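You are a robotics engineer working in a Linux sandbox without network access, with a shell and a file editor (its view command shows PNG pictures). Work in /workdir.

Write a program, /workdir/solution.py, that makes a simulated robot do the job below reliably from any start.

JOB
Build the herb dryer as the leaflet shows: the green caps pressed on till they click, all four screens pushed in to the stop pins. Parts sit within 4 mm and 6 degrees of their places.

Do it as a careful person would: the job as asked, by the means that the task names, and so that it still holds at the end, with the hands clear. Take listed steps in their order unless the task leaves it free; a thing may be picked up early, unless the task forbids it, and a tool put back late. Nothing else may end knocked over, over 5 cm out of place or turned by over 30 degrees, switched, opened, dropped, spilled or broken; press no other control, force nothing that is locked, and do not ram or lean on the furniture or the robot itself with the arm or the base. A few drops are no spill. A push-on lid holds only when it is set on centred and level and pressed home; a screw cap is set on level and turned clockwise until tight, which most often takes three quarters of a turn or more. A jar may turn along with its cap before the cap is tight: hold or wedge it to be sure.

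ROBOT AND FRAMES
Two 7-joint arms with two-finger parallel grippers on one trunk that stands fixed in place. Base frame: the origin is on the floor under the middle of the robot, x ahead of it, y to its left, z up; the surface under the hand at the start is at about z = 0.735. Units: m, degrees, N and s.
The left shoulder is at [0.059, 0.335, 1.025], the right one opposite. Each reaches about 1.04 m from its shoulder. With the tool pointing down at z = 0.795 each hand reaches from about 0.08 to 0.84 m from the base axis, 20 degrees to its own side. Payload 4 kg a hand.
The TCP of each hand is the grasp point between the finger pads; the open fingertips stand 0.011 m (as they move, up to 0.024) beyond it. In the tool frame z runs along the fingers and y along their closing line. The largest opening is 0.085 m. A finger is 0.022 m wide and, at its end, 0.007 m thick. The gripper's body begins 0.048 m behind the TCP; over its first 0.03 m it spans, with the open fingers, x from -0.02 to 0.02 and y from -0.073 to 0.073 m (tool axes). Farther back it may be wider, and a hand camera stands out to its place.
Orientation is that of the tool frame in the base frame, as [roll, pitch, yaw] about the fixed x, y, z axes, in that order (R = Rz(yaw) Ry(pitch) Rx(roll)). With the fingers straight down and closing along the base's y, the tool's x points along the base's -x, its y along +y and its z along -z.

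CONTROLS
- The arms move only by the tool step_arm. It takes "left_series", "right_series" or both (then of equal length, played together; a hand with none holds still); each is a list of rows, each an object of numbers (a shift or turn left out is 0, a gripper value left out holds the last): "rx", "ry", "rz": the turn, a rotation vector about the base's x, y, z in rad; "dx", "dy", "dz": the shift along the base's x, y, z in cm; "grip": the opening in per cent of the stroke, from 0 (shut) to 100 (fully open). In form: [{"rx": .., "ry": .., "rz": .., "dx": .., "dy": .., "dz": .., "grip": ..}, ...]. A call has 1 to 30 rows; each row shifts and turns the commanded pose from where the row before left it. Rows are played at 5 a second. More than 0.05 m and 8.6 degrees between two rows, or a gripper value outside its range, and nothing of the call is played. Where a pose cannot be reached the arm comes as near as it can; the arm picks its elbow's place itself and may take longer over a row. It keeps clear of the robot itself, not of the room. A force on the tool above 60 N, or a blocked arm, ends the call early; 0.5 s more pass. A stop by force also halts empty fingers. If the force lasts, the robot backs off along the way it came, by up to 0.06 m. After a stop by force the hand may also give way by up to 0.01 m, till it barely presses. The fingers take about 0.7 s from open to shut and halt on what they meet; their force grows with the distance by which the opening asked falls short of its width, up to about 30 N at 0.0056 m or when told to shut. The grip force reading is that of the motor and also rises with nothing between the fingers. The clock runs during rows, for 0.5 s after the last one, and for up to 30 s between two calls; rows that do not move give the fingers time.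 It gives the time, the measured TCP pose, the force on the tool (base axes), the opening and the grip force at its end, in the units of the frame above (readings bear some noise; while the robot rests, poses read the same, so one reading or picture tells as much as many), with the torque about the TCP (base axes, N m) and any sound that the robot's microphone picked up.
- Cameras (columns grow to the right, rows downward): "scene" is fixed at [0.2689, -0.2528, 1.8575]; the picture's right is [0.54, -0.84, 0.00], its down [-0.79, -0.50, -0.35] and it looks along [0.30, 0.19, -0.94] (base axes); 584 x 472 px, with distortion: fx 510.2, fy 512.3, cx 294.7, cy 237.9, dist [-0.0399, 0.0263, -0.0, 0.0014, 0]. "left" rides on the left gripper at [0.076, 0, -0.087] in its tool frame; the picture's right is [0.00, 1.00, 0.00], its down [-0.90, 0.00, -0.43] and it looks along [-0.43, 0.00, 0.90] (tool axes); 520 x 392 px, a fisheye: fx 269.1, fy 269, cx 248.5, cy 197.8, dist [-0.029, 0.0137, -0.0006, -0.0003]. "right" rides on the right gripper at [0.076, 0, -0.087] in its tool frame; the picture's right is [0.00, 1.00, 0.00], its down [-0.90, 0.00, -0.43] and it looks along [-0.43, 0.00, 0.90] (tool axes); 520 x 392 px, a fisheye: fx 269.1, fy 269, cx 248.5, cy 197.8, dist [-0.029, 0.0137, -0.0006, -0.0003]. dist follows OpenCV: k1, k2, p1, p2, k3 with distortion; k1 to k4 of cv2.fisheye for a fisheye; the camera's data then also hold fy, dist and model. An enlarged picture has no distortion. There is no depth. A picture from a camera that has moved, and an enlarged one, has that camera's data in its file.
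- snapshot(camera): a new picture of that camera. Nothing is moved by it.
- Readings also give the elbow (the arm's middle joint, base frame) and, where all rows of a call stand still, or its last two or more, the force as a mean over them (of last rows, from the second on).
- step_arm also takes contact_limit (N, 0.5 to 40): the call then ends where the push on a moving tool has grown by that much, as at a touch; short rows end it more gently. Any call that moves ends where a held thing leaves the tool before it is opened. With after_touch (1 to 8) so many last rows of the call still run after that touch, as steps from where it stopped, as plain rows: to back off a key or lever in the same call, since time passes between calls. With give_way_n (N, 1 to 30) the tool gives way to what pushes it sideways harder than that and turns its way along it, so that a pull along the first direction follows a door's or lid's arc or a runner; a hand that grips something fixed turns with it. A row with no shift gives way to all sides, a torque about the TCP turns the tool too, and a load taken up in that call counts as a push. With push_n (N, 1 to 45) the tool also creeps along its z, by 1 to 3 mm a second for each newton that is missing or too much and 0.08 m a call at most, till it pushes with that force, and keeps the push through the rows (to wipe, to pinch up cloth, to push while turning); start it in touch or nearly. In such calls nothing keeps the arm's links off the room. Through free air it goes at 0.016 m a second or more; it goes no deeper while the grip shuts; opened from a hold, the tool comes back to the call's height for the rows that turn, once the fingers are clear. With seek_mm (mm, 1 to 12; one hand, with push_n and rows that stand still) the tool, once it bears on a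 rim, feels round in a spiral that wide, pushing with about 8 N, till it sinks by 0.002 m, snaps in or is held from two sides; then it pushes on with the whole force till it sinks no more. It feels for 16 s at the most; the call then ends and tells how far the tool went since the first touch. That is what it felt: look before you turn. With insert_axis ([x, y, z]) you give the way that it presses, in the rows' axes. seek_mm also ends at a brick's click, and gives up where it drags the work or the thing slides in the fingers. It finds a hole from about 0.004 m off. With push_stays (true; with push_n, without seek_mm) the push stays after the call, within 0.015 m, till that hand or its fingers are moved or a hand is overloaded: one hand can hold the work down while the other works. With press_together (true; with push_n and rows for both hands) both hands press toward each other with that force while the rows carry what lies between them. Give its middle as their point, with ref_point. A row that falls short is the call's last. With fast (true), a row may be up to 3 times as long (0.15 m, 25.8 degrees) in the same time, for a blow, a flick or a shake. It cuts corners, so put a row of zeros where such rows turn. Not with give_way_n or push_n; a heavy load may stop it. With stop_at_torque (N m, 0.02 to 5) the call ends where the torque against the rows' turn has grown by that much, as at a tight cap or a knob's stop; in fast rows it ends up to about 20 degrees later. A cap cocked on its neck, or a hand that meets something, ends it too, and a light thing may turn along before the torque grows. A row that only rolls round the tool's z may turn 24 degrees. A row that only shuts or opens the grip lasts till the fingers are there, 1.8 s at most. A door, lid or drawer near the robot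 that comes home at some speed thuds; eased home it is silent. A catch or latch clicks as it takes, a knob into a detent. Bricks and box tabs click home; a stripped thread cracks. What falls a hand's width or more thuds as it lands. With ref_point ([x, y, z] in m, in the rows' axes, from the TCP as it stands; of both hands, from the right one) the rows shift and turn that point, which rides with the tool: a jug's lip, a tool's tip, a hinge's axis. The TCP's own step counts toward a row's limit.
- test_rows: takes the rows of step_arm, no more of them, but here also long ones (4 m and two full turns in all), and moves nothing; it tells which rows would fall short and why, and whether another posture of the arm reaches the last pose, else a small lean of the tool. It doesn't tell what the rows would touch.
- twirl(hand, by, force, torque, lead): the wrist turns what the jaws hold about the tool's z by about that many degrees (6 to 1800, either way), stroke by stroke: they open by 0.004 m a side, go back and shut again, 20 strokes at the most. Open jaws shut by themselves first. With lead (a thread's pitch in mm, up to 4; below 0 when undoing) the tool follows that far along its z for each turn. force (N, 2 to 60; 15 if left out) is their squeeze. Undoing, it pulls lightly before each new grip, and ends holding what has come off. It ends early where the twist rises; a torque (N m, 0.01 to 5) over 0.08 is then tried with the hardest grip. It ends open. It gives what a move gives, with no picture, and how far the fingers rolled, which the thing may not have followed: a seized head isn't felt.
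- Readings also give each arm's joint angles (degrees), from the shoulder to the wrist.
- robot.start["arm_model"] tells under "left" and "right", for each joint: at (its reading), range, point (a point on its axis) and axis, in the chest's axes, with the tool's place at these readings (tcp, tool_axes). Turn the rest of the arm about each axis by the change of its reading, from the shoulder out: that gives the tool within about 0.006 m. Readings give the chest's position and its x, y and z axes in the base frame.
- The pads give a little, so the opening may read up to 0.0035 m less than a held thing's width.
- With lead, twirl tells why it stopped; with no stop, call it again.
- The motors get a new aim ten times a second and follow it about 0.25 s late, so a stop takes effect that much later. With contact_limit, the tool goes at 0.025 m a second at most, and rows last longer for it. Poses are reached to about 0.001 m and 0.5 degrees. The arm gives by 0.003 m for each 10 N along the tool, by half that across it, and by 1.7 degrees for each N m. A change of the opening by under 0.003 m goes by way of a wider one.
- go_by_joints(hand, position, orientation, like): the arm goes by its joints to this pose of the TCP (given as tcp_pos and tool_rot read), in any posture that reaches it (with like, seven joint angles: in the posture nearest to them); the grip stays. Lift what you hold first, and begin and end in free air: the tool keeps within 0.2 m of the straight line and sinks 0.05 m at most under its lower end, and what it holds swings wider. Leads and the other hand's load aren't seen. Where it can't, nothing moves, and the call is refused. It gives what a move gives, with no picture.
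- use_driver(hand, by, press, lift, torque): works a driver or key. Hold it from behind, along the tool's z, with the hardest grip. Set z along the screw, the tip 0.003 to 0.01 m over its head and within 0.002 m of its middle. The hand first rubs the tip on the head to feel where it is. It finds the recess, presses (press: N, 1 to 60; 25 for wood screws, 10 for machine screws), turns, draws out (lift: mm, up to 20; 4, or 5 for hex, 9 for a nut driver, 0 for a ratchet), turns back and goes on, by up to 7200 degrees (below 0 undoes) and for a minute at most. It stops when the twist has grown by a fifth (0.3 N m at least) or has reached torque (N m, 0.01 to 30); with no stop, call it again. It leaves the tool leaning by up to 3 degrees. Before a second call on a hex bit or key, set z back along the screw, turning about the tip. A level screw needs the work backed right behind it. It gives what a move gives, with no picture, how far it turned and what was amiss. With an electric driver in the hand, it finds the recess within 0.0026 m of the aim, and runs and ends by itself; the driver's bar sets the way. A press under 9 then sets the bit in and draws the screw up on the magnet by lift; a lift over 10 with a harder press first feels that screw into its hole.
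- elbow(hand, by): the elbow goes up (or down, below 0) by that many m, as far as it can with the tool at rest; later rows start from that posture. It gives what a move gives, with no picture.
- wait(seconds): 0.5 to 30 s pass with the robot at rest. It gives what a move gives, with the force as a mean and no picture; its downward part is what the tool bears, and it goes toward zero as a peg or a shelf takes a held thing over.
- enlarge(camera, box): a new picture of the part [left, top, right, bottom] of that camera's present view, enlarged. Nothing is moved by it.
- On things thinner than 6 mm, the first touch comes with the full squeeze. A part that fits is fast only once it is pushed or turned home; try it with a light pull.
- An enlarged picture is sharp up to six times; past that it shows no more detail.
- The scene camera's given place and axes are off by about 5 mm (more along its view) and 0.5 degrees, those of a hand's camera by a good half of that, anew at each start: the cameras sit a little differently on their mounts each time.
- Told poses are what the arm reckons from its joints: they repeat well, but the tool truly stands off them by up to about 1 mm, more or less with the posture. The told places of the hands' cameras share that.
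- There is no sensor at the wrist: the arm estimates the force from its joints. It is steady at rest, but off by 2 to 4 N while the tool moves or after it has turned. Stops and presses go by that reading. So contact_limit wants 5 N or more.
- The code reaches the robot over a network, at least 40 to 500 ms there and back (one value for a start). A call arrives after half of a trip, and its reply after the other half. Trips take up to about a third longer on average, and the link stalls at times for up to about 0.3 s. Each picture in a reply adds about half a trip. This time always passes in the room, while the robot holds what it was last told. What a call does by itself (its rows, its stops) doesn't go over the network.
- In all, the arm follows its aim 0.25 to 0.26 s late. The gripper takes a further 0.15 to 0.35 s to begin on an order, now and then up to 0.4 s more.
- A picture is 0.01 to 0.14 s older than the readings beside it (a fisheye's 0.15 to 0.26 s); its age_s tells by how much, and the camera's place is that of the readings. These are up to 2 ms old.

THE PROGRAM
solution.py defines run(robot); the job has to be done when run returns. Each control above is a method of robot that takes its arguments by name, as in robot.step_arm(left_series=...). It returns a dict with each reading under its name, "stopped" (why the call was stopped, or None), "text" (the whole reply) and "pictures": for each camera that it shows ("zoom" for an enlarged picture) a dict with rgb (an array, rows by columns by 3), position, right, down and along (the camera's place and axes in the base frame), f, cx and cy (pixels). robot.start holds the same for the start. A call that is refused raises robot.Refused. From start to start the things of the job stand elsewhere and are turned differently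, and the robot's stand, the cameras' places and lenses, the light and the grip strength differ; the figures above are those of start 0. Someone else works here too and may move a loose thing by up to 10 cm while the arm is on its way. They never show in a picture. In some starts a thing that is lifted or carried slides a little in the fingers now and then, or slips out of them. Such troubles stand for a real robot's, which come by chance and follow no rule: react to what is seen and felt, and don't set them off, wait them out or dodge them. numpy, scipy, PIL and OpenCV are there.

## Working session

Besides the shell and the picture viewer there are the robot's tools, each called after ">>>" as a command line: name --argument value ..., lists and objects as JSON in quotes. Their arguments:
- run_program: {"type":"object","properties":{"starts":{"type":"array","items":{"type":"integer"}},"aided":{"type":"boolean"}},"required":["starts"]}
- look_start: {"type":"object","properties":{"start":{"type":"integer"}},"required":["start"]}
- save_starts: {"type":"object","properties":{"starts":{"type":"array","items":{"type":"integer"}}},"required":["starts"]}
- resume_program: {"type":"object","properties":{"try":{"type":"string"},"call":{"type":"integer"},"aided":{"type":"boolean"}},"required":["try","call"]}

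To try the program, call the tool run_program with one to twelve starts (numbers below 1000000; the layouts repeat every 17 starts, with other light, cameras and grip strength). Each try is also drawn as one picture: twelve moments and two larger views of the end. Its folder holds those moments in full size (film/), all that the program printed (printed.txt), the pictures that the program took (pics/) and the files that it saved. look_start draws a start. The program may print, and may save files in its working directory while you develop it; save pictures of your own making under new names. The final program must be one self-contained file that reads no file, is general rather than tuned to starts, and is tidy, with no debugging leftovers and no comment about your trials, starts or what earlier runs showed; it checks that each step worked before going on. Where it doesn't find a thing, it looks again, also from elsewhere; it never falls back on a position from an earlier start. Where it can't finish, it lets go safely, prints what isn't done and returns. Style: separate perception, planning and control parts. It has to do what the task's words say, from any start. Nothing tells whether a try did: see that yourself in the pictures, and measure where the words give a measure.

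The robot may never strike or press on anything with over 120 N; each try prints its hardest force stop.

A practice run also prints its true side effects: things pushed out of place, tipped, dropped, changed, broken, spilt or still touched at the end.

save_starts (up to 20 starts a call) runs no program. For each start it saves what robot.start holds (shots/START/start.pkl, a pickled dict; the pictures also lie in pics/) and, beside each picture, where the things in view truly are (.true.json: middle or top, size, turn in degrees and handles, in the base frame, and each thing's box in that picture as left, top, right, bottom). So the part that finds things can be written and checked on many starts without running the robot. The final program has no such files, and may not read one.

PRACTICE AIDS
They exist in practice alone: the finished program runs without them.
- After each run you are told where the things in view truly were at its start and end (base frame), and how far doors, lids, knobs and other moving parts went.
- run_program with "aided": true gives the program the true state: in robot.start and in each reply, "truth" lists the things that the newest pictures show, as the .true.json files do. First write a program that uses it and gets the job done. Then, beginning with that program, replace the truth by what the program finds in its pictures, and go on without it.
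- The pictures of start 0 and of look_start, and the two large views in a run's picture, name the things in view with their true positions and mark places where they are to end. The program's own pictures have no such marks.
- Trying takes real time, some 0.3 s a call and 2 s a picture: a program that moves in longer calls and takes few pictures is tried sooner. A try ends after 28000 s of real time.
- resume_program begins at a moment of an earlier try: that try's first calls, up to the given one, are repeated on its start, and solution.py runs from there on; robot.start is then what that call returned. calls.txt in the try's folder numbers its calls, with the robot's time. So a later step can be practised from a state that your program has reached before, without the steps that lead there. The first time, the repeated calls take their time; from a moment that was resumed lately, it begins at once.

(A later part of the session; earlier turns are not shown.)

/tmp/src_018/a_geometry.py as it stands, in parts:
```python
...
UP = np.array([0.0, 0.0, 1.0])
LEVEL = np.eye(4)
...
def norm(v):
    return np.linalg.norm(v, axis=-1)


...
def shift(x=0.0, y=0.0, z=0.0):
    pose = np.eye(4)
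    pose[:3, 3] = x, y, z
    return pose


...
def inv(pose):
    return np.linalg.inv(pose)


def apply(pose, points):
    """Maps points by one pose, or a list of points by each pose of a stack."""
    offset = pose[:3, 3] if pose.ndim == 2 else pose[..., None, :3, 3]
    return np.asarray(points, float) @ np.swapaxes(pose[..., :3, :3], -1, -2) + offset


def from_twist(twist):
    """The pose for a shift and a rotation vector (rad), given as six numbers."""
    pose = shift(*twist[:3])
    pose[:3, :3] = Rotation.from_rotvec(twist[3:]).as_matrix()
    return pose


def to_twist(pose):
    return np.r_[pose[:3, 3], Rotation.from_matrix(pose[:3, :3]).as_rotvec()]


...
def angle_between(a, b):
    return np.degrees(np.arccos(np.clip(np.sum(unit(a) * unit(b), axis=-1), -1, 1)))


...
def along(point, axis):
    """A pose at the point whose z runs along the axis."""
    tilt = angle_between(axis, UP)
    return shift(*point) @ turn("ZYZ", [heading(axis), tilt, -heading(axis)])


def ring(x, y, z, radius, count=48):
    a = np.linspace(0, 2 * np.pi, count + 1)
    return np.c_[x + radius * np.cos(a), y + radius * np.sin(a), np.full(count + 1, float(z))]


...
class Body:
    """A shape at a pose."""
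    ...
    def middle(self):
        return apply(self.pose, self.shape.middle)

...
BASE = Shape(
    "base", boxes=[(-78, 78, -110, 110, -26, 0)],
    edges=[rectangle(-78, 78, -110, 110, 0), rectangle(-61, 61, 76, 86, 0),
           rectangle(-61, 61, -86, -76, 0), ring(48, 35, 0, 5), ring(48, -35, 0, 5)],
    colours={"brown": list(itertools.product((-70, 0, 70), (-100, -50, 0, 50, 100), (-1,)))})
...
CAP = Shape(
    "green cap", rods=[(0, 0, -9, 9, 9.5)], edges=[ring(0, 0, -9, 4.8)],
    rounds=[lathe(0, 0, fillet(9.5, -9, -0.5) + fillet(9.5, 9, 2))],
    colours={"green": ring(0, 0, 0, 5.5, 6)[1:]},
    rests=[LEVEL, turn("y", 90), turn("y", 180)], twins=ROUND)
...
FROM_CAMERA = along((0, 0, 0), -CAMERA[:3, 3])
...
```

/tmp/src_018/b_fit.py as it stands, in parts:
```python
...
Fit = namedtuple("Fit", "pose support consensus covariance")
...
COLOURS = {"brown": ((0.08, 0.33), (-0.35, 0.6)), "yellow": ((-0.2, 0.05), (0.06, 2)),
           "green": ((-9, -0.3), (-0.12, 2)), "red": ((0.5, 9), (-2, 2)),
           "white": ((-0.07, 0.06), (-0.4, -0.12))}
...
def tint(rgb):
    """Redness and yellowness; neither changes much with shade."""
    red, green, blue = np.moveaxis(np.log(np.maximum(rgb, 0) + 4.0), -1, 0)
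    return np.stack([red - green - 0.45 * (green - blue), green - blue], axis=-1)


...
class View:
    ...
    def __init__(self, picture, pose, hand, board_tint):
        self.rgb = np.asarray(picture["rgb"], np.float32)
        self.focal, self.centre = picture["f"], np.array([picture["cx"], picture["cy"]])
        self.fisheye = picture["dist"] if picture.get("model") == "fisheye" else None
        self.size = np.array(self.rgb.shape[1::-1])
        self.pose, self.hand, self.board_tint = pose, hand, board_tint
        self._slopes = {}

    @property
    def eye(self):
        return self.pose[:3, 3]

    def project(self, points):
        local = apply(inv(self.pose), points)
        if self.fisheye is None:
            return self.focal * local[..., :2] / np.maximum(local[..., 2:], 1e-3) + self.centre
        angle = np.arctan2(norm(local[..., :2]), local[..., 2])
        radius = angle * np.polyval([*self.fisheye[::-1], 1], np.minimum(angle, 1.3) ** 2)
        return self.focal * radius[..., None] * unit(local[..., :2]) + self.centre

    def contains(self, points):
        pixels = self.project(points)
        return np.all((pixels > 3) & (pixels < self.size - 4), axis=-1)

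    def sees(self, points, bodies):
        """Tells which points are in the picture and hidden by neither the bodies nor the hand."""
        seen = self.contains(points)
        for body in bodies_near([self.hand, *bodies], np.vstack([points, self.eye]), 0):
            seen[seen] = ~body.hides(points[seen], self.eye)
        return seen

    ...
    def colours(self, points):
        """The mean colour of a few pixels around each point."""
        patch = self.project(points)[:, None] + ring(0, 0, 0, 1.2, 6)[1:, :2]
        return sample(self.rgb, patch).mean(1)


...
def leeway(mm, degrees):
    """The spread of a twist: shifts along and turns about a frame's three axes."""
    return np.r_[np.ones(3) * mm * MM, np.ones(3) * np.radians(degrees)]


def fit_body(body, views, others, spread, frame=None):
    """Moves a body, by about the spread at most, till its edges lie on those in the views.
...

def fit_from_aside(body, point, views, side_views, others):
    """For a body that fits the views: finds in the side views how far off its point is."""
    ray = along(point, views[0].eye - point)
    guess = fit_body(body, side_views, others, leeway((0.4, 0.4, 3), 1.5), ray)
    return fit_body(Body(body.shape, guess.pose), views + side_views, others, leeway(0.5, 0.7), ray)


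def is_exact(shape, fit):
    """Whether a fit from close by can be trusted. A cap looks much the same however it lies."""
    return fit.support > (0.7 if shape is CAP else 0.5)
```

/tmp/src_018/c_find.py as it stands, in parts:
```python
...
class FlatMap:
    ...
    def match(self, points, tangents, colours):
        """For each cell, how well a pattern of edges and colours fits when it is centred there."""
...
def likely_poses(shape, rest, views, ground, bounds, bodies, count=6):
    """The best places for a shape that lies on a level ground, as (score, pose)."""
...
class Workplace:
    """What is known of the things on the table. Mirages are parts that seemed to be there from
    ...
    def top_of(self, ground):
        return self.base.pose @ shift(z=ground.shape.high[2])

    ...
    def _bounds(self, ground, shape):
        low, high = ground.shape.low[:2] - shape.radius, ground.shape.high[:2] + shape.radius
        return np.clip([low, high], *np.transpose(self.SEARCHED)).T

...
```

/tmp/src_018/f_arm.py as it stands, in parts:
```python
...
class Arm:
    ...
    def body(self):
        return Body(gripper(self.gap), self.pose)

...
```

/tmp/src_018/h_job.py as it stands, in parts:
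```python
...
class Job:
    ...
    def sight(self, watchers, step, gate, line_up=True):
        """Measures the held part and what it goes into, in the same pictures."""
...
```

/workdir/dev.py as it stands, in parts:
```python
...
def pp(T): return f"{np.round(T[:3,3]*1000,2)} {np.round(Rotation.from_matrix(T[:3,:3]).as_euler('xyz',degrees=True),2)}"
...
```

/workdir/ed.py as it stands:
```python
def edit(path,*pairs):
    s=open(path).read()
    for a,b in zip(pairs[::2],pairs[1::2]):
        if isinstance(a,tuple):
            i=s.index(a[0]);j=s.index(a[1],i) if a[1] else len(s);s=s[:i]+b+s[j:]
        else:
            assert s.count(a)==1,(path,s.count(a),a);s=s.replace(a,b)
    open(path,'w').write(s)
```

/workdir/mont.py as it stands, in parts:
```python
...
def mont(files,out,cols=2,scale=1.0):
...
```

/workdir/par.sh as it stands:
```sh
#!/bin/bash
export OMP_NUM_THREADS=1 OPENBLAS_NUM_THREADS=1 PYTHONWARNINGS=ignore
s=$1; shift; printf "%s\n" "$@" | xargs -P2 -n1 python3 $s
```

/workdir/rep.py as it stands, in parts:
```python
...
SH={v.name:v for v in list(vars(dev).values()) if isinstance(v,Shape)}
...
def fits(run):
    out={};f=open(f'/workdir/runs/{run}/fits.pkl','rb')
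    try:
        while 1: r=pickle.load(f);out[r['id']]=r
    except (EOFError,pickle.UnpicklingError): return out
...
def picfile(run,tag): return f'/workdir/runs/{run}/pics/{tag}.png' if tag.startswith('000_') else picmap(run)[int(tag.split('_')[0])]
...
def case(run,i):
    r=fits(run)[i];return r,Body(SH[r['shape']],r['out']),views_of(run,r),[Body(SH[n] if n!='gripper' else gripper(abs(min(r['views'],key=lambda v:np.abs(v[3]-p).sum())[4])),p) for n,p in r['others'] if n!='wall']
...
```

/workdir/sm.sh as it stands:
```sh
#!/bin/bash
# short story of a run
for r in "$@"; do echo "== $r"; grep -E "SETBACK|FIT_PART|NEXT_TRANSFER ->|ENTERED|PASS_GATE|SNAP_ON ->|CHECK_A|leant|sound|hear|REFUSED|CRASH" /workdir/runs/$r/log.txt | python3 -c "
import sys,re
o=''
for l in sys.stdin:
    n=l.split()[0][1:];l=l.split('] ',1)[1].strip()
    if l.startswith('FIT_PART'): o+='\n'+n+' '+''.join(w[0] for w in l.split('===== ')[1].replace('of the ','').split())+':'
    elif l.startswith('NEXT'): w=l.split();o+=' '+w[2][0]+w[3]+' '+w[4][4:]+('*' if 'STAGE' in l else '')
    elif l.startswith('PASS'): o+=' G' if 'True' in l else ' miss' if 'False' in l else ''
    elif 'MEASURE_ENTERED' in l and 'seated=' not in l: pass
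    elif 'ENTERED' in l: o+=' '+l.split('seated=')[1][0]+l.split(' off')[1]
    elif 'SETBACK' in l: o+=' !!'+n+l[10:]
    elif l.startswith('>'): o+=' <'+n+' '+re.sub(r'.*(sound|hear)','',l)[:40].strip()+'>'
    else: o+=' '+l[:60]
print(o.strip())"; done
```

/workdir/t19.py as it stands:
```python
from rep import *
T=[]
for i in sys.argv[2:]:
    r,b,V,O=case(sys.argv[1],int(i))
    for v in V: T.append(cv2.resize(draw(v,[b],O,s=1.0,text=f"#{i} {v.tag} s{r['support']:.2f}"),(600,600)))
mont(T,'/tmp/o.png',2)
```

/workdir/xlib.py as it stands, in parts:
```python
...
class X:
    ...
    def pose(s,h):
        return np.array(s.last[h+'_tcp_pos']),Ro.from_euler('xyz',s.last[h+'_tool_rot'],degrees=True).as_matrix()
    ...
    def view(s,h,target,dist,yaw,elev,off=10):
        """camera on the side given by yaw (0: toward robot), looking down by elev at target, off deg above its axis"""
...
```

```bash
cd /workdir; grep "SURVEY ->" runs/018_start38/log.txt | sed 's/leaflet ([^)]*)([^)]*)//' | cut -c1-400 | head -4;  ./sm.sh 018_start38 | tail -12 | cut -c1-200; grep -n "fit #.* green cap" runs/018_start38/log.txt | head -20 | cut -c1-140
```

```text
[74 182s] SURVEY -> missing ['green cap']  frame(629 -418 837) frame(630 248 837) pin(514 -426 840) screen(638 129 751) screen(484 129 751) screen(659 -309 751) screen(469 -331 751) rail(445 -85 749) rail(506 -72 749) cap(427 249 752) cap(538 294 752) cap(607 -558 744) pin(517 256 839)
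[383 726s] SURVEY -> missing ['green cap']  pin(513 -425 840) screen(637 129 751) screen(484 129 751) screen(659 -310 751) screen(469 -331 751) cap(427 249 752) cap(538 294 752) pin(517 255 839) cap(686 -578 744)
[598 1157s] SURVEY -> missing ['stop pin', 'green cap']  pin(513 -425 840) screen(638 130 750) screen(484 130 750) screen(659 -309 750) screen(469 -331 750)
[633 1256s] SURVEY -> missing ['green cap']  pin(513 -426 840) screen(638 130 750) screen(484 129 751) screen(659 -309 750) screen(469 -331 750) pin(517 258 840)
130 lsf: l1/0>0/0 462 G T(-0.0 -0.5 0.7)(0.1 -0.1 -0.0)
185 rr: r0/85>0/90 210 G G T(0.2 -0.1 -0.2)(-0.2 -0.1 0.1)
259 fr: r0/90>0/90 210 G G T(0.3 -0.4 0.0)(-0.2 0.5 -0.3)
331 rcrr: r15v/60>15v/150 264 !!345 pick the green cap is not where it was
383 rcrr: r15v/120>15v/165 264 G <433 d: snap> SNAP_ON -> right cap of the rear rail True <435 d: pop> <444 d: snap stopped in row 10 (right hand):>
445 lcrr: l30v/47>30v/105 204 G SNAP_ON -> left cap of the rear rail False G <511 d: snap> SNAP_ON -> left cap of the front rail True
514 lcrr: l15v/105>15v/135 264 G <553 d: snap> SNAP_ON -> left cap of the rear rail True
556 rcfr: !!556 fit_part no green cap that fits is in sight
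598 rcfr: !!598 fit_part no green cap that fits is in sight
633 rcfr: !!633 fit_part no green cap that fits is in sight
668 rcfr: !!668 fit_part no green cap that fits is in sight
703 rcfr: !!703 fit_part no green cap that fits is in sight CRASH Traceback (most recent call last):
81:[54 120s]     fit #29 green cap s1.00c100 (428.1 248.8 752.2)(-0.1 0.8 0.0) d(-0.2 -0.2 0.3)(-0.1 0.8 -0.0)
82:[54 120s]     fit #30 green cap s0.94c94 (538.3 294.0 752.3)(-0.5 0.2 0.0) d(0.0 -1.2 0.3)(-0.5 0.2 0.0)
83:[54 120s]     fit #31 green cap s0.83c73 (429.3 242.3 757.1)(0.7 0.1 0.1) d(1.0 11.3 5.2)(0.7 0.1 0.0)
84:[54 120s]     fit #32 green cap s1.00c100 (607.2 -558.0 744.0)(-0.3 -0.0 0.1) d(2.2 -1.2 1.0)(-0.3 -0.0 0.0)
105:[74 182s]     fit #42 green cap s0.89c90 (427.2 249.2 752.2)(0.1 0.6 0.0) d(-0.9 0.4 -0.0)(0.2 -0.1 0.0)
106:[74 182s]     fit #43 green cap s0.87c86 (538.2 294.4 752.2)(-0.8 0.5 0.1) d(-0.2 0.4 -0.1)(-0.3 0.3 0.0)
107:[74 182s]     fit #44 green cap s0.97c97 (607.2 -557.9 743.8)(-0.5 -0.2 0.1) d(-0.0 0.1 -0.1)(-0.2 -0.2 -0.0)
538:[341 643s]     fit #212 green cap s0.97c97 (608.7 -558.4 742.2)(1.3 0.1 0.0) d(1.5 -0.5 -1.6)(1.3 0.1 -0.0)
539:[341 643s]     fit #213 green cap s0.36c36 (606.3 -558.2 743.2)(3.7 34.4 -0.4) d(-0.8 -0.3 -0.6)(2.8 -10.6 -2.8)
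540:[341 643s]     fit #214 green cap s0.54c58 (608.8 -558.0 742.6)(-5.0 48.6 59.7) d(1.6 -0.1 -1.2)(-4.8 -1.1 3.4)
541:[341 643s]     fit #215 green cap s0.41c40 (609.0 -556.7 739.9)(10.3 41.1 119.5) d(1.8 1.2 -4.0)(-0.4 8.4 -7.5)
542:[341 643s]     fit #216 green cap s0.34c34 (610.5 -557.9 743.6)(-10.4 25.2 -178.5) d(3.3 0.0 -0.3)(8.3 19.9 7.5)
543:[341 643s]     fit #217 green cap s0.59c64 (608.2 -558.7 742.8)(-16.6 43.8 -119.8) d(1.0 -0.8 -1.1)(4.9 10.9 11.8)
544:[341 643s]     fit #218 green cap s0.84c86 (608.6 -558.4 741.6)(2.6 4.5 -60.9) d(1.5 -0.5 -2.2)(-34.0 -22.1 -2.0)
545:[341 643s]     fit #219 green cap s0.35c35 (609.1 -556.0 741.8)(4.2 89.9 -5.7) d(2.0 1.9 -2.0)(-0.0 -0.2 -9.9)
546:[341 643s]     fit #220 green cap s0.37c36 (608.8 -559.7 740.2)(-143.7 89.7 -134.9) d(1.6 -1.8 -3.7)(-0.3 0.2 -21.2)
547:[341 643s]     fit #221 green cap s0.47c49 (608.4 -559.4 738.0)(0.1 71.0 60.0) d(1.3 -1.5 -5.9)(16.5 -9.5 -0.1)
548:[341 643s]     fit #222 green cap s0.44c44 (608.1 -558.6 739.1)(3.7 76.7 86.4) d(0.9 -0.7 -4.7)(13.3 0.0 -7.3)
549:[341 643s]     fit #223 green cap s0.32c33 (610.7 -558.4 741.9)(177.9 80.2 -57.6) d(3.6 -0.5 -1.9)(-8.5 -4.9 4.4)
550:[341 643s]     fit #224 green cap s0.35c36 (607.8 -560.1 742.9)(-179.3 89.9 -30.6) d(0.6 -2.2 -0.9)(-0.0 -0.0 -1.4)
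```

```bash
cd /workdir; cat > t29.py <<'E'
from rep import *
run='018_start38';r,b,V,O=case(run,42)
T=[];c=Body(CAP,shift(.477,-.5405,.7435));O=[o for o in O if o.shape is not CAP]
for v in V:
    if v.contains(c.middle[None])[0]:
        p=v.project(c.middle[None])[0];im=cv2.getRectSubPix(v.rgb[...,::-1].astype(np.uint8),(60,60),tuple(map(float,p)));T.append(cv2.resize(im,(300,300),interpolation=cv2.INTER_CUBIC))
        pts=apply(c.pose,CAP.colours['green']);print(v.tag,v.sees(pts,O).mean(),(tint(v.colours(pts))-v.board_tint).mean(0),v.board_tint,v.colours(pts).mean(0),angle_between(v.eye-c.middle,UP))
        pts=apply(shift(.607,-.558,.7435),CAP.colours['green']);print('   other',(tint(v.colours(pts))-v.board_tint).mean(0))
mont(T,'/tmp/o.png',4)
base=[o for o in O if o.shape is BASE][0];w=Workplace(base.pose)
for s,p in likely_poses(CAP,LEVEL,V,w.top_of(w.table),w._bounds(w.table,CAP),O): print(round(s,2),pp(p))
E
python3 t29.py
```

```text
041_right 0.0 [-0.0398 -0.4004] [0.0835 0.4373] [70.3627 65.9837 63.4587] 54.67738706525994
   other [-0.0704 -0.3527]
044_right 1.0 [-0.6686 -0.0087] [0.0835 0.4373] [ 84.5523 124.9667  81.4573] 38.08373603698486
   other [-0.7041  0.0189]
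047_right 1.0 [-0.509  -0.1164] [0.0835 0.4373] [114.7692 152.2514 109.9113] 6.791628522029549
   other [-0.5231 -0.1018]
070_right 0.0 [-0.2153 -0.4092] [0.0835 0.4373] [21.4619 24.6676 23.9107] 35.249381635400304
   other [-0.5321 -0.092 ]
074_right 1.0 [-0.5313 -0.0906] [0.0835 0.4373] [118.847  158.1648 112.21  ] 24.301993679757945
   other [-0.6476 -0.0333]
0.72 [426.34 251.01 742.94] [ 0.   -0.    0.05]
0.72 [538.3  295.11 742.94] [ 0.   -0.    0.05]
0.46 [ 607.05 -556.83  742.94] [ 0.   -0.    0.05]
```

View /tmp/o.png

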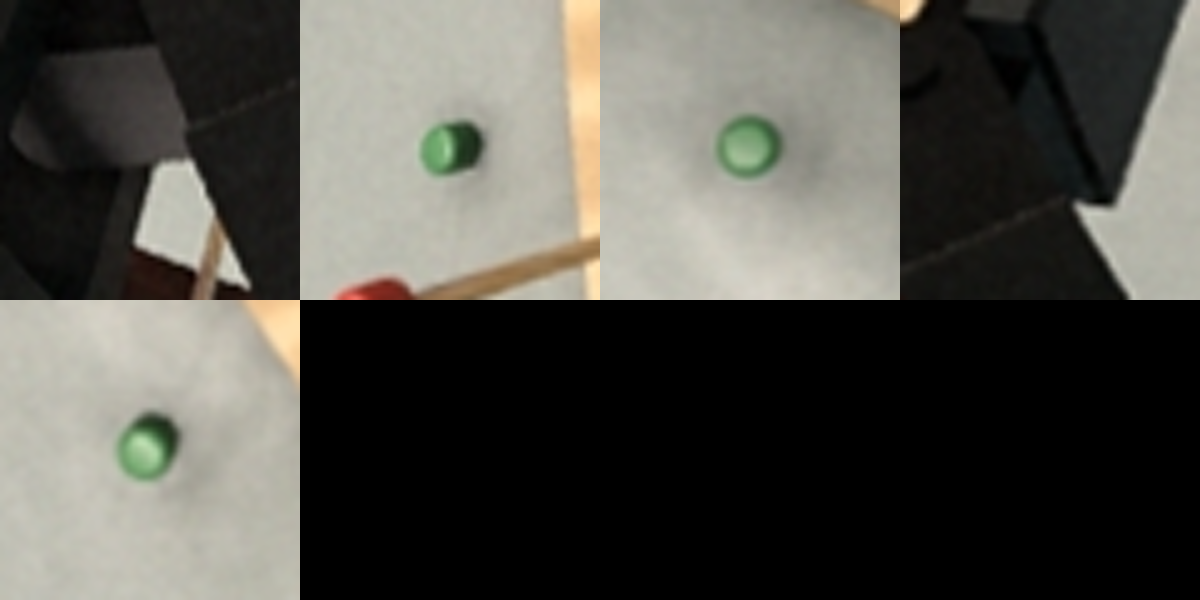

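```bash
cd /workdir; cat > t29.py <<'E'
from rep import *
import os
for run in sorted(os.path.basename(d) for d in glob.glob('runs/01[568]_*')):
    try: F=fits(run)
    except Exception: continue
    i=next((i for i,r in F.items() if r['shape']=='green cap'),None)
    if i is None: continue
    r,b,V,O=case(run,i);base=[o for o in O if o.shape is BASE][0];w=Workplace(base.pose)
    caps=[Body(CAP,x['out']) for x in F.values() if x['shape']=='green cap' and x['call']==r['call'] and x['support']>.7]
    g=np.array([(x,y,0) for x in np.arange(-.23,.3,.02) for y in np.arange(-.55,.6,.02) if abs(y)>.42]);g=apply(w.top_of(w.table),g)
    C=[];T=[]
    for v in V:
        for c in caps:
            p=apply(c.pose,ring(0,0,.009,.004,6));s=v.sees(p+.002*UP,O)&(angle_between(v.eye-p,UP)<40);C+=list((tint(v.colours(p))-v.board_tint)[s])
        s=v.sees(g,O+caps)&(angle_between(v.eye-g,UP)<40);T+=list((tint(v.colours(g))-v.board_tint)[s])
    C=np.array(C);T=np.array(T)
    f=lambda a:' '.join(f'{x:5.2f}' for x in a)
    print(run,'board',f(V[0].board_tint),'| cap red',f(np.percentile(C[:,0],[2,98])),'yel',f(np.percentile(C[:,1],[2,98])),'| table red',f(np.percentile(T[:,0],[2,50])),'yel',f(np.percentile(T[:,1],[50,95])))
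E
python3 t29.py
```

```text
015_start0 board  0.03  0.35 | cap red -0.88 -0.42 yel -0.13  0.18 | table red -0.15 -0.12 yel -0.27 -0.25
015_start13 board  0.02  0.36 | cap red -0.96 -0.57 yel -0.03  0.24 | table red -0.14 -0.12 yel -0.27 -0.26
015_start2 board  0.02  0.42 | cap red -0.96 -0.33 yel -0.17  0.26 | table red -0.18 -0.14 yel -0.25 -0.23
015_start5 board  0.01  0.36 | cap red -0.79 -0.50 yel -0.03  0.14 | table red -0.15 -0.11 yel -0.29 -0.27
015_start7 board -0.01  0.33 | cap red -0.82 -0.32 yel -0.06  0.17 | table red -0.15 -0.11 yel -0.27 -0.25
015_start8 board -0.03  0.37 | cap red -0.84 -0.43 yel -0.06  0.20 | table red -0.16 -0.11 yel -0.29 -0.25
016_start17 board  0.04  0.33 | cap red -0.86 -0.39 yel -0.12  0.21 | table red -0.17 -0.12 yel -0.25 -0.23
016_start18 board  0.03  0.37 | cap red -0.88 -0.42 yel -0.08  0.21 | table red -0.15 -0.12 yel -0.26 -0.25
016_start19 board  0.05  0.27 | cap red -0.88 -0.34 yel -0.09  0.24 | table red -0.15 -0.12 yel -0.23 -0.22
016_start20 board  0.01  0.28 | cap red -0.86 -0.30 yel  0.02  0.21 | table red -0.16 -0.11 yel -0.27 -0.25
016_start21 board  0.02  0.40 | cap red -0.86 -0.39 yel -0.11  0.23 | table red -0.16 -0.12 yel -0.28 -0.26
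016_start22 board  0.06  0.42 | cap red -0.92 -0.56 yel -0.01  0.19 | table red -0.15 -0.12 yel -0.31 -0.26
016_start25 board  0.00  0.37 | cap red -0.84 -0.40 yel -0.09  0.20 | table red -0.17 -0.11 yel -0.29 -0.26
016_start26 board  0.00  0.39 | cap red -0.84 -0.37 yel -0.15  0.18 | table red -0.15 -0.11 yel -0.28 -0.26
016_start28 board  0.01  0.34 | cap red -0.81 -0.36 yel -0.12  0.18 | table red -0.15 -0.11 yel -0.28 -0.26
016_start30 board  0.03  0.35 | cap red -0.90 -0.40 yel -0.07  0.24 | table red -0.16 -0.12 yel -0.25 -0.23
016_start31 board  0.02  0.31 | cap red -0.86 -0.35 yel -0.07  0.21 | table red -0.15 -0.11 yel -0.28 -0.26
016_start33 board  0.01  0.37 | cap red -1.01 -0.33 yel -0.13  0.28 | table red -0.17 -0.12 yel -0.29 -0.24
018_start19 board  0.05  0.27 | cap red -0.89 -0.32 yel -0.10  0.25 | table red -0.15 -0.12 yel -0.23 -0.22
018_start20 board  0.01  0.28 | cap red -0.87 -0.08 yel -0.08  0.21 | table red -0.17 -0.11 yel -0.27 -0.25
018_start23 board -0.00  0.30 | cap red -0.89 -0.31 yel -0.12  0.19 | table red -0.16 -0.11 yel -0.27 -0.25
018_start24 board  0.12  0.44 | cap red -0.84 -0.43 yel -0.12  0.14 | table red -0.16 -0.12 yel -0.26 -0.24
018_start25 board  0.00  0.37 | cap red -0.85 -0.41 yel -0.08  0.20 | table red -0.17 -0.11 yel -0.28 -0.26
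018_start27 board  0.05  0.40 | cap red -0.85 -0.41 yel -0.13  0.18 | table red -0.18 -0.12 yel -0.30 -0.27
018_start29 board -0.01  0.37 | cap red -0.85 -0.33 yel -0.15  0.22 | table red -0.15 -0.11 yel -0.27 -0.25
018_start30 board  0.03  0.35 | cap red -0.89 -0.40 yel -0.09  0.24 | table red -0.15 -0.12 yel -0.25 -0.23
018_start32 board  0.02  0.37 | cap red -0.83 -0.37 yel -0.11  0.19 | table red -0.18 -0.11 yel -0.28 -0.26
018_start38 board  0.08  0.44 | cap red -0.87 -0.39 yel -0.19  0.15 | table red -0.16 -0.12 yel -0.28 -0.26
018_start43 board  0.02  0.35 | cap red -0.82 -0.34 yel -0.14  0.18 | table red -0.15 -0.12 yel -0.27 -0.26
018_start50 board  0.03  0.31 | cap red -0.96 -0.36 yel -0.13  0.25 | table red -0.16 -0.12 yel -0.30 -0.27
```

```bash
cd /workdir; python3 - <<'E'
from ed import edit
edit('src/b_fit.py','"green": ((-9, -0.3), (-0.12, 2))','"green": ((-9, -0.27), (-0.26, 2))')
E
python3 t19.py 018_start19 436
```

```text
(no output)
```

View /tmp/o.png

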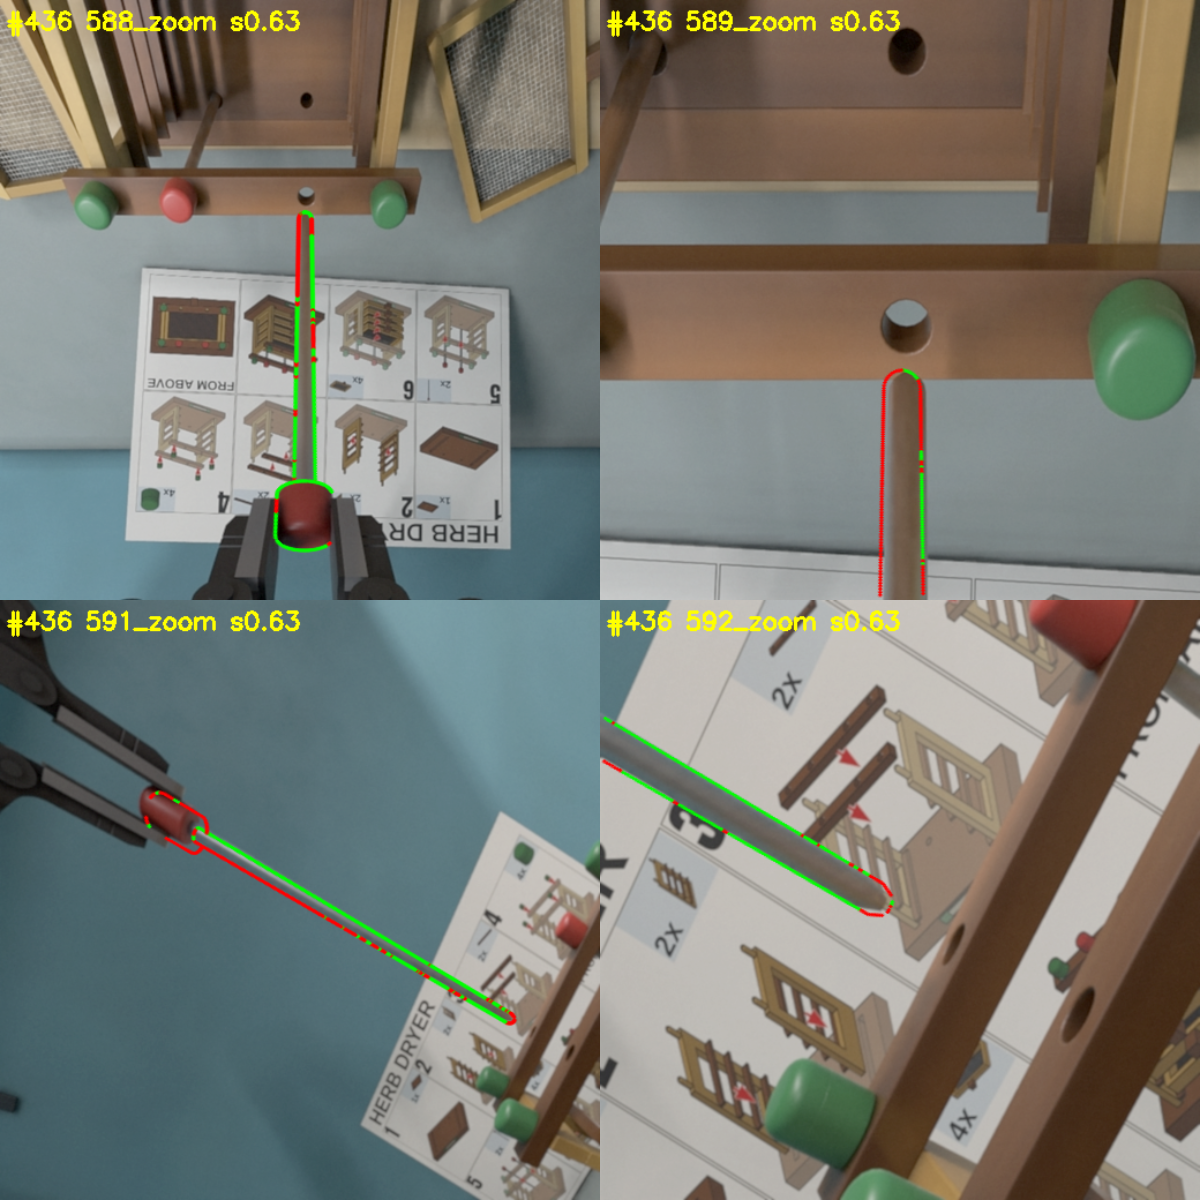

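```bash
cd /workdir; cat > ds.py <<'E'
"""dataset of measurements of held parts, with the truth"""
from rep import *
import os,re
NAMES={'side frame':'side frame','top rail':'top rail','green cap':'green cap','stop pin':'stop pin','screen':'gauze screen'}
def build(run):
    F=fits(run);T=[];picks=[];gates=[]
    for l in open(f'runs/{run}/log.txt'):
        m=re.match(r'\[(\d+) \d+s\] +truth (.*) \((.*)\) (\S+) (\S+)',l)
        if m and m[4]!='None': T.append((int(m[1]),m[2],np.array(eval(m[3])),float(m[4]),float(m[5])))
        if '] PICK' in l: picks.append(int(l[1:].split()[0]))
    out=[];hold={}
    for i,r in F.items():
        if not np.allclose(r['spread'],leeway((1.2,.8,.6),.7)): continue
        tool=r['frame']@inv(FROM_CAMERA);k=max(p for p in picks if p<=r['call']);first=k not in hold
        hold.setdefault(k,inv(tool)@r['pose'])
        same=[x for j,x in F.items() if x['call']==r['call'] and j>=i and x['shape']==r['shape']]
        big=max(same,key=lambda x:len(x['views']));mid=Body(SH[r['shape']],tool@hold[k]).middle
        t=[t for t in T if k<=t[0]<=r['call'] and t[1]==NAMES[r['shape']] and norm(t[2]-mid)<0.03]
        try: [picfile(run,v[0]) for v in big['views']]
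        except KeyError: continue
        gate=[x['frame'][:3,3] for j,x in F.items() if j<i and x['call']>k and np.allclose(x['spread'],leeway((2.5,2.5,.05),.15))]
        if t: out.append(dict(run=run,id=big['id'],own=len(r['views']),call=r['call'],tool=tool,hold=hold[k],used=inv(tool)@r['pose'],truth=t[-1],first=first,shape=r['shape'],pick=k,side=len(big['views'])>len(r['views']),gate=gate[-1] if gate else None,
            lined=any(x['call']==r['call'] and np.allclose(x['spread'],leeway((2.5,2.5,.05),.15)) for x in F.values())))
    return out
def load(c):
    r,b,V,O=case(c['run'],c['id']);return SH[c['shape']],[v for v in (V[:c['own']],V[c['own']:]) if v],O
def error(c,pose):
    b=Body(SH[c['shape']],pose);tilt=angle_between(pose[:3,2],UP);tilt=min(tilt,180-tilt)
    return (b.middle-c['truth'][2])*1000,tilt-c['truth'][4]
if __name__=='__main__':
    D=[c for d in sorted(glob.glob('runs/01[68]_*')) for c in build(os.path.basename(d))]
    pickle.dump(D,open('/tmp/ds.pkl','wb'))
    import collections;print(collections.Counter((c['shape'],c['side']) for c in D))
E
python3 ds.py; grep -h "truth" runs/018_start25/log.txt | head -2; sed -n 1,3p runs/018_start25/calls.txt | cut -c1-200; ls runs/018_start25
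```

```text
Counter({('green cap', False): 368, ('screen', False): 318, ('stop pin', False): 311, ('top rail', False): 287, ('green cap', True): 269, ('top rail', True): 242, ('stop pin', True): 234, ('screen', True): 226, ('side frame', False): 209, ('side frame', True): 162})
[1 7s]   truth side frame (0.531, 0.199, 0.837) -90.0 1
[1 7s]   truth top rail (0.401, -0.134, 0.75) -90.0 0
1 7.3 s go_by_joints
2 9.9 s go_by_joints
3 10.9 s wait
calls.txt
film
film.png
fits.pkl
log.txt
pics
printed.txt
solution.py
```

```bash
cd /workdir; cat > t30.py <<'E'
from ds import *
D=pickle.load(open('/tmp/ds.pkl','rb'));f=lambda a:' '.join(f'{x:5.1f}' for x in a)
for s in NAMES:
    E=np.array([np.r_[error(c,c['tool']@c['hold'])] for c in D if c['shape']==s and c['lined']])
    print(s,len(E),'median',f(np.median(E,0)),'p90',f(np.percentile(np.abs(E),90,axis=0)))
seen=set()
for c in D:
    e,t=error(c,c['tool']@c['hold'])
    if (norm(e)>3.5 or abs(t)>2.5) and (c['run'],c['pick']) not in seen:
        seen.add((c['run'],c['pick']));print(c['run'],c['call'],c['shape'],'first' if c['first'] else 'L' if c['lined'] else '-','tool axes',f(-e@c['tool'][:3,:3]),f'{t:.1f}')
E
python3 t30.py
```

```text
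side frame 210 median  -0.3  -0.0  -0.4   0.2 p90   1.3   1.1   1.4   0.6
top rail 304 median  -0.0  -0.2  -0.8   0.1 p90   1.0   1.0   1.5   0.5
green cap 298 median  -0.2   0.2  -0.8   0.2 p90   1.5   1.8   1.9   1.9
stop pin 313 median   0.6  -0.2  -0.1   0.1 p90   5.3   1.7   1.7   1.9
screen 302 median   0.1   0.2  -0.7   0.3 p90   1.7   1.1   1.5   1.9
016_start17 359 green cap first tool axes   1.2  -0.4  -1.4 -179.5
016_start17 432 green cap L tool axes  -3.0   1.4  -2.7 -2.8
016_start17 528 green cap - tool axes -19.1  -0.3  -3.6 0.3
016_start17 1135 screen L tool axes  -0.2  -0.2   4.4 -4.8
016_start22 382 green cap L tool axes   1.2  -0.1  -1.4 -6.0
016_start25 602 stop pin L tool axes   1.5  -0.3   3.7 -0.4
016_start25 967 screen L tool axes  -0.1   0.6   1.8 -2.9
016_start26 533 green cap first tool axes   1.1  -0.3  -1.6 -177.4
016_start26 866 screen L tool axes  -0.0   0.1   3.0 -3.7
016_start26 974 screen L tool axes  -1.2   0.3   0.9 -2.9
016_start28 600 stop pin first tool axes   3.1  -2.0  -3.0 1.7
016_start28 923 stop pin first tool axes  -1.2   0.4  -2.6 -3.1
016_start30 474 green cap first tool axes  -1.0  -1.0   0.2 -72.9
016_start30 504 green cap first tool axes  -5.6   0.6  -2.9 -89.7
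016_start33 445 green cap first tool axes   0.9  -0.0  -1.0 -180.0
018_start19 630 stop pin L tool axes   3.6   1.0   0.2 0.3
018_start20 868 screen L tool axes   3.3  -0.0  -1.3 0.3
018_start23 117 side frame L tool axes  -0.1  -0.8   6.3 -0.5
018_start24 161 side frame L tool axes  -0.4  -1.0   4.5 0.3
018_start24 236 top rail - tool axes   0.0  -0.7   1.6 5.2
018_start24 349 top rail - tool axes  -0.0  -0.5   0.5 5.0
018_start24 907 screen L tool axes  -1.8  -0.4   1.4 -3.4
018_start25 865 screen L tool axes  -1.0   0.9   3.1 -3.3
018_start27 385 green cap first tool axes  -0.0   0.8  -0.7 -3.5
018_start29 650 screen L tool axes   2.9  -0.6   2.9 -3.7
018_start30 336 green cap first tool axes  -0.1   0.6   0.4 -71.6
018_start38 431 green cap - tool axes  -1.5   0.7  -3.2 -2.3
018_start43 395 green cap L tool axes  -0.9  -0.9  -0.6 3.2
018_start50 462 green cap first tool axes   0.3   0.5  -1.4 -179.5
```

```bash
cd /workdir; python3 - <<'E'
from ed import edit
edit('src/b_fit.py',
('def fit_from_aside(','def is_exact'),
'''def covariance_about(target, spread, source):
    """The covariance, about the target frame, of twists that spread about the source frame."""
    link = inv(target) @ source
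    twists = np.array([to_twist(link @ from_twist(one) @ inv(link)) for one in np.diag(spread)])
    return twists.T @ twists


def fit_together(body, outlooks, others, spread, frame, point):
    """Fits a body in each outlook (a list of views from one place) and blends the results. An
    outlook is trusted most near the point, and little along its line of sight. Where outlooks
    disagree, the support is less."""
    fits = [fit_body(body, views, others, spread, frame) for views in outlooks]
    prior, weights, pulls = np.diag(spread ** -2), [], []
    twists = [to_twist(inv(frame) @ fit.pose @ inv(body.pose) @ frame) for fit in fits]
    for (view, *_), fit, twist in zip(outlooks, fits, twists):
        doubt = covariance_about(frame, leeway((view.doubt, view.doubt, 4), (0.7, 0.7, 0.2)),
                                 along(point, view.eye - point))
        evidence = inv(fit.covariance) - prior
        damping = inv(np.eye(6) + evidence @ doubt)
        weights.append(damping @ evidence)
        pulls.append(damping @ inv(fit.covariance) @ twist)
    covariance = inv(prior + sum(weights))
    blend = covariance @ sum(pulls)
    discord = sum((twist - blend) @ weight @ (twist - blend) for twist, weight in zip(twists, weights))
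    DBG.append(([round(f.support,2) for f in fits],[round(f.consensus,2) for f in fits],round(discord,1)))
    return Fit(frame @ from_twist(blend) @ inv(frame) @ body.pose,
               np.mean([fit.support for fit in fits]) - 0.002 * discord, 0, covariance)

DBG=[]
''',
'''        self._slopes = {}
''','''        self.doubt, self._slopes = 0.8, {}
''')
E
cat > t31.py <<'E'
from ds import *
import dev
D=pickle.load(open('/tmp/ds.pkl','rb'));f=lambda a:' '.join(f'{x:5.1f}' for x in a)
for run,call in [('018_start23',86),('018_start23',93),('018_start29',650),('018_start29',655),('018_start29',660),('018_start19',582),('018_start19',592),('018_start19',606),('018_start19',630),('018_start25',865)]:
    c=[c for c in D if c['run']==run and c['call']==call][0];S,OL,O=load(c);tool=c['tool'];b=Body(S,tool@c['hold']);pt=c['gate'] if c['gate'] is not None else b.middle
    for o in OL: o[0].doubt=0.3
    print(run,call,S.name,'hold',f(np.r_[error(c,b.pose)]))
    H=[b.pose]+[fit_body(b,v,O,leeway((6,1,6),(1,8,1)),tool).pose for v in OL+[sum(OL,[])]]
    for h in H:
        t=time.time();r=fit_together(Body(S,h),OL,O,leeway((1.5,1,1.5),(.8,1.2,.8)),tool,pt)
        print('   ',f(np.r_[error(c,h)]),'->',f(np.r_[error(c,r.pose)]),f'{r.support:.2f}',*[[float(y) for y in x] if type(x) is list else x for x in dev.DBG[-1]],f'{time.time()-t:.1f}s')
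E
OMP_NUM_THREADS=1 python3 t31.py
```

```text
018_start23 86 side frame hold  -1.7  -1.1   0.8   0.1
     -1.7  -1.1   0.8   0.1 ->  -1.3  -0.8   1.0   0.1 0.85 [0.81, 0.91] [0.81, 0.89] 1.7 0.6s
      5.1  -1.4   5.6   2.8 ->   4.3  -1.4   2.4   2.8 0.81 [0.87, 0.78] [0.87, 0.78] 7.8 0.7s
     -0.3  -0.5   0.4   0.4 ->  -0.6  -0.9   0.6   0.3 0.87 [0.87, 0.92] [0.87, 0.91] 11.9 0.7s
     -0.9  -0.7   1.2   0.1 ->  -1.1  -0.7   0.9   0.0 0.86 [0.82, 0.9] [0.82, 0.88] 1.4 0.6s
018_start23 93 side frame hold  -1.3  -1.2  -0.1  -0.6
     -1.3  -1.2  -0.1  -0.6 ->  -0.8  -0.4   0.4  -0.5 0.84 [0.8, 0.89] [0.8, 0.89] 2.8 0.5s
    -11.8  -1.0   6.0  -8.8 -> -12.2  -0.9   8.3  -8.5 0.67 [0.79, 0.73] [0.79, 0.72] 45.5 0.4s
      2.0   0.0  -1.0  -1.3 ->   0.5  -0.3  -0.3  -1.4 0.86 [0.83, 0.93] [0.83, 0.93] 10.3 0.6s
     -0.4  -0.5   0.6  -0.4 ->  -0.7  -0.6   0.4  -0.6 0.85 [0.82, 0.9] [0.82, 0.91] 6.6 0.5s
018_start29 650 screen hold   1.0   0.6   3.9  -3.7
      1.0   0.6   3.9  -3.7 ->   0.9   0.7  -1.3  -0.7 0.88 [0.88, 0.9] [0.88, 0.9] 5.0 0.5s
      3.5   0.6  -7.3   8.7 ->   8.6  -0.9  -8.5   7.8 0.65 [0.77, 0.62] [0.77, 0.62] 23.6 0.4s
      1.1   1.1   1.3  -0.2 ->   1.0   0.9  -0.1   0.3 0.88 [0.88, 0.89] [0.88, 0.89] 0.9 0.5s
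      0.8   0.7  -0.3   0.2 ->   1.0   0.8  -0.4   0.2 0.89 [0.88, 0.89] [0.88, 0.89] 0.8 0.3s
018_start29 655 screen hold   0.7   0.7   3.5   4.1
      0.7   0.7   3.5   4.1 ->   0.6   0.9  -1.0   0.3 0.90 [0.86, 0.93] [0.86, 0.93] 1.6 0.3s
     -7.3   0.1  -4.3   6.9 ->  -9.0  -0.3  -6.0   5.4 0.58 [0.69, 0.68] [0.69, 0.68] 50.1 0.3s
      0.4   0.3  -0.2  -1.0 ->   0.4   0.5   0.2  -0.6 0.88 [0.87, 0.89] [0.87, 0.89] 2.0 0.4s
      0.3   0.9  -0.5  -0.1 ->   0.4   0.6  -0.2  -0.4 0.87 [0.86, 0.89] [0.86, 0.89] 1.8 0.4s
018_start29 660 screen hold   0.2  -0.3   4.0   4.7
      0.2  -0.3   4.0   4.7 ->   0.5  -0.1  -0.8   1.0 0.91 [0.85, 0.97] [0.85, 0.97] 1.5 0.4s
      5.9   0.4 -15.3   5.0 ->   6.4  -1.6 -15.3   4.4 0.70 [0.84, 0.61] [0.84, 0.61] 14.2 0.3s
      0.6   0.1   1.2   0.6 ->   0.6  -0.0  -0.0   0.3 0.91 [0.85, 0.97] [0.85, 0.97] 1.0 0.4s
      0.3  -0.1  -0.2   0.5 ->   0.5  -0.1  -0.3   0.5 0.91 [0.85, 0.97] [0.85, 0.97] 0.7 0.4s
018_start19 582 stop pin hold   0.6  -0.3   2.2   0.1
      0.6  -0.3   2.2   0.1 ->   0.6   0.7   2.4   0.3 0.90 [0.9] [0.9] 2.0 0.2s
      0.6   4.1  -1.9   1.0 ->   0.6   4.1  -1.9   1.0 0.91 [0.91] [0.91] 0.0 0.2s
      0.6   4.1  -1.9   1.0 ->   0.6   4.1  -1.9   1.0 0.91 [0.91] [0.91] 0.0 0.2s
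018_start19 592 stop pin hold  -0.4  -1.3   2.3   0.0
     -0.4  -1.3   2.3   0.0 ->   0.7  -0.5   1.3   0.3 0.81 [0.87, 0.79] [0.84, 0.84] 8.6 0.6s
      4.7  -0.0  -2.8   1.0 ->   3.8  -0.3   0.4   1.2 0.81 [0.88, 0.76] [0.84, 0.81] 8.4 0.6s
      3.7  -0.9   0.0   2.1 ->   3.7  -0.5   0.2   1.7 0.80 [0.83, 0.79] [0.77, 0.84] 7.4 0.5s
     13.6  -0.5  -3.1   4.1 ->   9.4  -0.3  -1.6   2.2 0.78 [0.82, 0.76] [0.77, 0.81] 5.8 0.6s
018_start19 606 stop pin hold  -0.6  -0.3   1.2   0.2
     -0.6  -0.3   1.2   0.2 ->   0.5   0.4   0.9   0.3 0.83 [0.89, 0.81] [0.88, 0.85] 8.3 0.7s
      6.7   0.8  -3.2   0.5 ->   4.7   0.5  -0.4  -0.1 0.82 [0.88, 0.79] [0.85, 0.83] 7.0 0.7s
      3.6   0.0  -0.6   2.4 ->   3.3   0.3  -0.3   1.8 0.82 [0.86, 0.81] [0.84, 0.85] 6.4 0.7s
     13.9   0.5  -3.6   4.4 ->   9.6   0.5  -2.4   2.4 0.80 [0.82, 0.8] [0.79, 0.84] 4.7 0.7s
018_start19 630 stop pin hold   2.9  -1.0   2.1   0.3
      2.9  -1.0   2.1   0.3 ->   1.2  -0.1   1.8  -0.3 0.79 [0.75, 0.84] [0.72, 0.87] 2.2 0.8s
      4.1   0.3  -1.6   1.0 ->   3.6   0.2   1.3   1.2 0.79 [0.75, 0.86] [0.72, 0.88] 5.7 0.8s
      9.4  -0.2  -1.2   1.3 ->   5.5  -0.1   1.2   2.2 0.78 [0.75, 0.85] [0.72, 0.88] 12.9 0.8s
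      7.3   0.0  -0.8   0.1 ->   3.1   0.1   1.0   0.3 0.80 [0.77, 0.85] [0.73, 0.88] 3.1 0.7s
018_start25 865 screen hold   0.1   0.8   3.2  -3.3
      0.1   0.8   3.2  -3.3 ->   0.2  -0.3  -1.2   0.2 0.89 [0.93, 0.87] [0.93, 0.87] 6.9 0.5s
     -0.5  -0.6   0.0  -0.1 ->   0.1  -0.4  -0.9   0.4 0.89 [0.93, 0.86] [0.93, 0.86] 6.4 0.5s
     -0.5  -0.6  -1.3   0.6 ->   0.1  -0.4  -1.0   0.4 0.89 [0.94, 0.86] [0.94, 0.86] 6.1 0.5s
     -0.4  -0.7  -1.3   0.0 ->   0.1  -0.5  -1.2   0.3 0.89 [0.94, 0.87] [0.94, 0.87] 7.0 0.5s
```

```bash
cd /workdir; cat > t32.py <<'E'
"""records all hypotheses for held parts, with and without a simulated slide"""
from ds import *
import dev
D=pickle.load(open('/tmp/ds.pkl','rb'));k=int(sys.argv[1]);rng=np.random.default_rng(k);out=[]
r0=np.random.default_rng(5);C=[]
for s in NAMES:
    for side,n in ((True,36),(False,12)):
        pool={}
        for c in D:
            if c['shape']==s and (c['side'] and c['lined'] if side else c['first']) and c['truth'][4]<30: pool.setdefault((c['run'],c['pick']),[]).append(c)
        keys=list(pool);r0.shuffle(keys);C+=[pool[q][r0.integers(len(pool[q]))] for q in keys[:n]]
for c in C[k::2]:
    S,OL,O=load(c);tool=c['tool'];true=Body(S,tool@c['hold']);pt=c['gate'] if c['gate'] is not None else true.middle
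    for o in OL: o[0].doubt=0.3 if c['side'] else 0.8
    for slide in (np.zeros(6),np.r_[rng.normal()*.003,0,rng.normal()*.002,0,np.radians(rng.uniform(3,13)*rng.choice([-1,1])),0]):
        b=Body(S,tool@from_twist(slide)@c['hold'])
        H=[b.pose]+[fit_body(b,v,O,leeway((5,1,5),(1,8,1)),tool).pose for v in (OL+[sum(OL,[])] if c['side'] else OL)]
        R=[]
        for h in H: r=fit_together(Body(S,h),OL,O,leeway((1.5,1,1.5),(.8,1.2,.8)),tool,pt);R.append((r.pose,r.support,dev.DBG[-1]))
        out.append((c,slide,pt,R))
pickle.dump(out,open(f'/tmp/h{k}.pkl','wb'))
E
time ./par.sh t32.py 0 1
```

```text
Still running in the background as job /tmp/bash_jobs.1000/bd2a01214ad2 (pid 6818).
```

```bash
cd /workdir; python3 - <<'E'
import re,glob,collections
cnt=collections.Counter();miss=collections.Counter()
for f in sorted(glob.glob('runs/01[68]_*/log.txt')):
    seq=[];step=''
    for l in open(f):
        if '=====' in l: step=[w for w in ('cap','frame','rail','pin','screen') if w in l][0]
        if 'PASS_GATE ->' in l: miss[step,l.split()[-1]]+=1
        if '  > ' not in l: continue
        m=re.search(r'rows\d+\((.*?)\) contact_limit=7',l)
        if m and 'stopped in row' in l: seq.append(round(sum(float(x)**2 for x in m[1].split())**.5,1))
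        elif seq:
            if m: seq.append(round(sum(float(x)**2 for x in m[1].split())**.5,1))
            cnt[step,len(seq)-bool(m),bool(m)]+=1
            if len(seq)-bool(m)>2 or (len(seq)>2 and step=='screen'): print(f[5:16],l.split()[0],step,seq,bool(m))
            seq=[]
print(sorted(cnt.items()));print(sorted(miss.items()))
E
```

```text
018_start29 [667 screen [28.1, 24.5, 21.1, 16.8, 13.9, 11.8] True
018_start29 [872 screen [76.2, 41.1, 37.0] True
[(('cap', 1, True), 12), (('cap', 2, False), 15), (('frame', 1, True), 13), (('frame', 2, False), 29), (('pin', 1, True), 6), (('pin', 2, False), 10), (('rail', 1, True), 6), (('rail', 2, False), 6), (('screen', 2, False), 1), (('screen', 2, True), 1), (('screen', 5, True), 1)]
[(('cap', 'False'), 4), (('cap', 'True'), 51), (('frame', 'False'), 11), (('frame', 'True'), 22), (('pin', 'False'), 9), (('pin', 'True'), 39), (('rail', 'False'), 3), (('rail', 'True'), 44), (('screen', 'True'), 36)]
```

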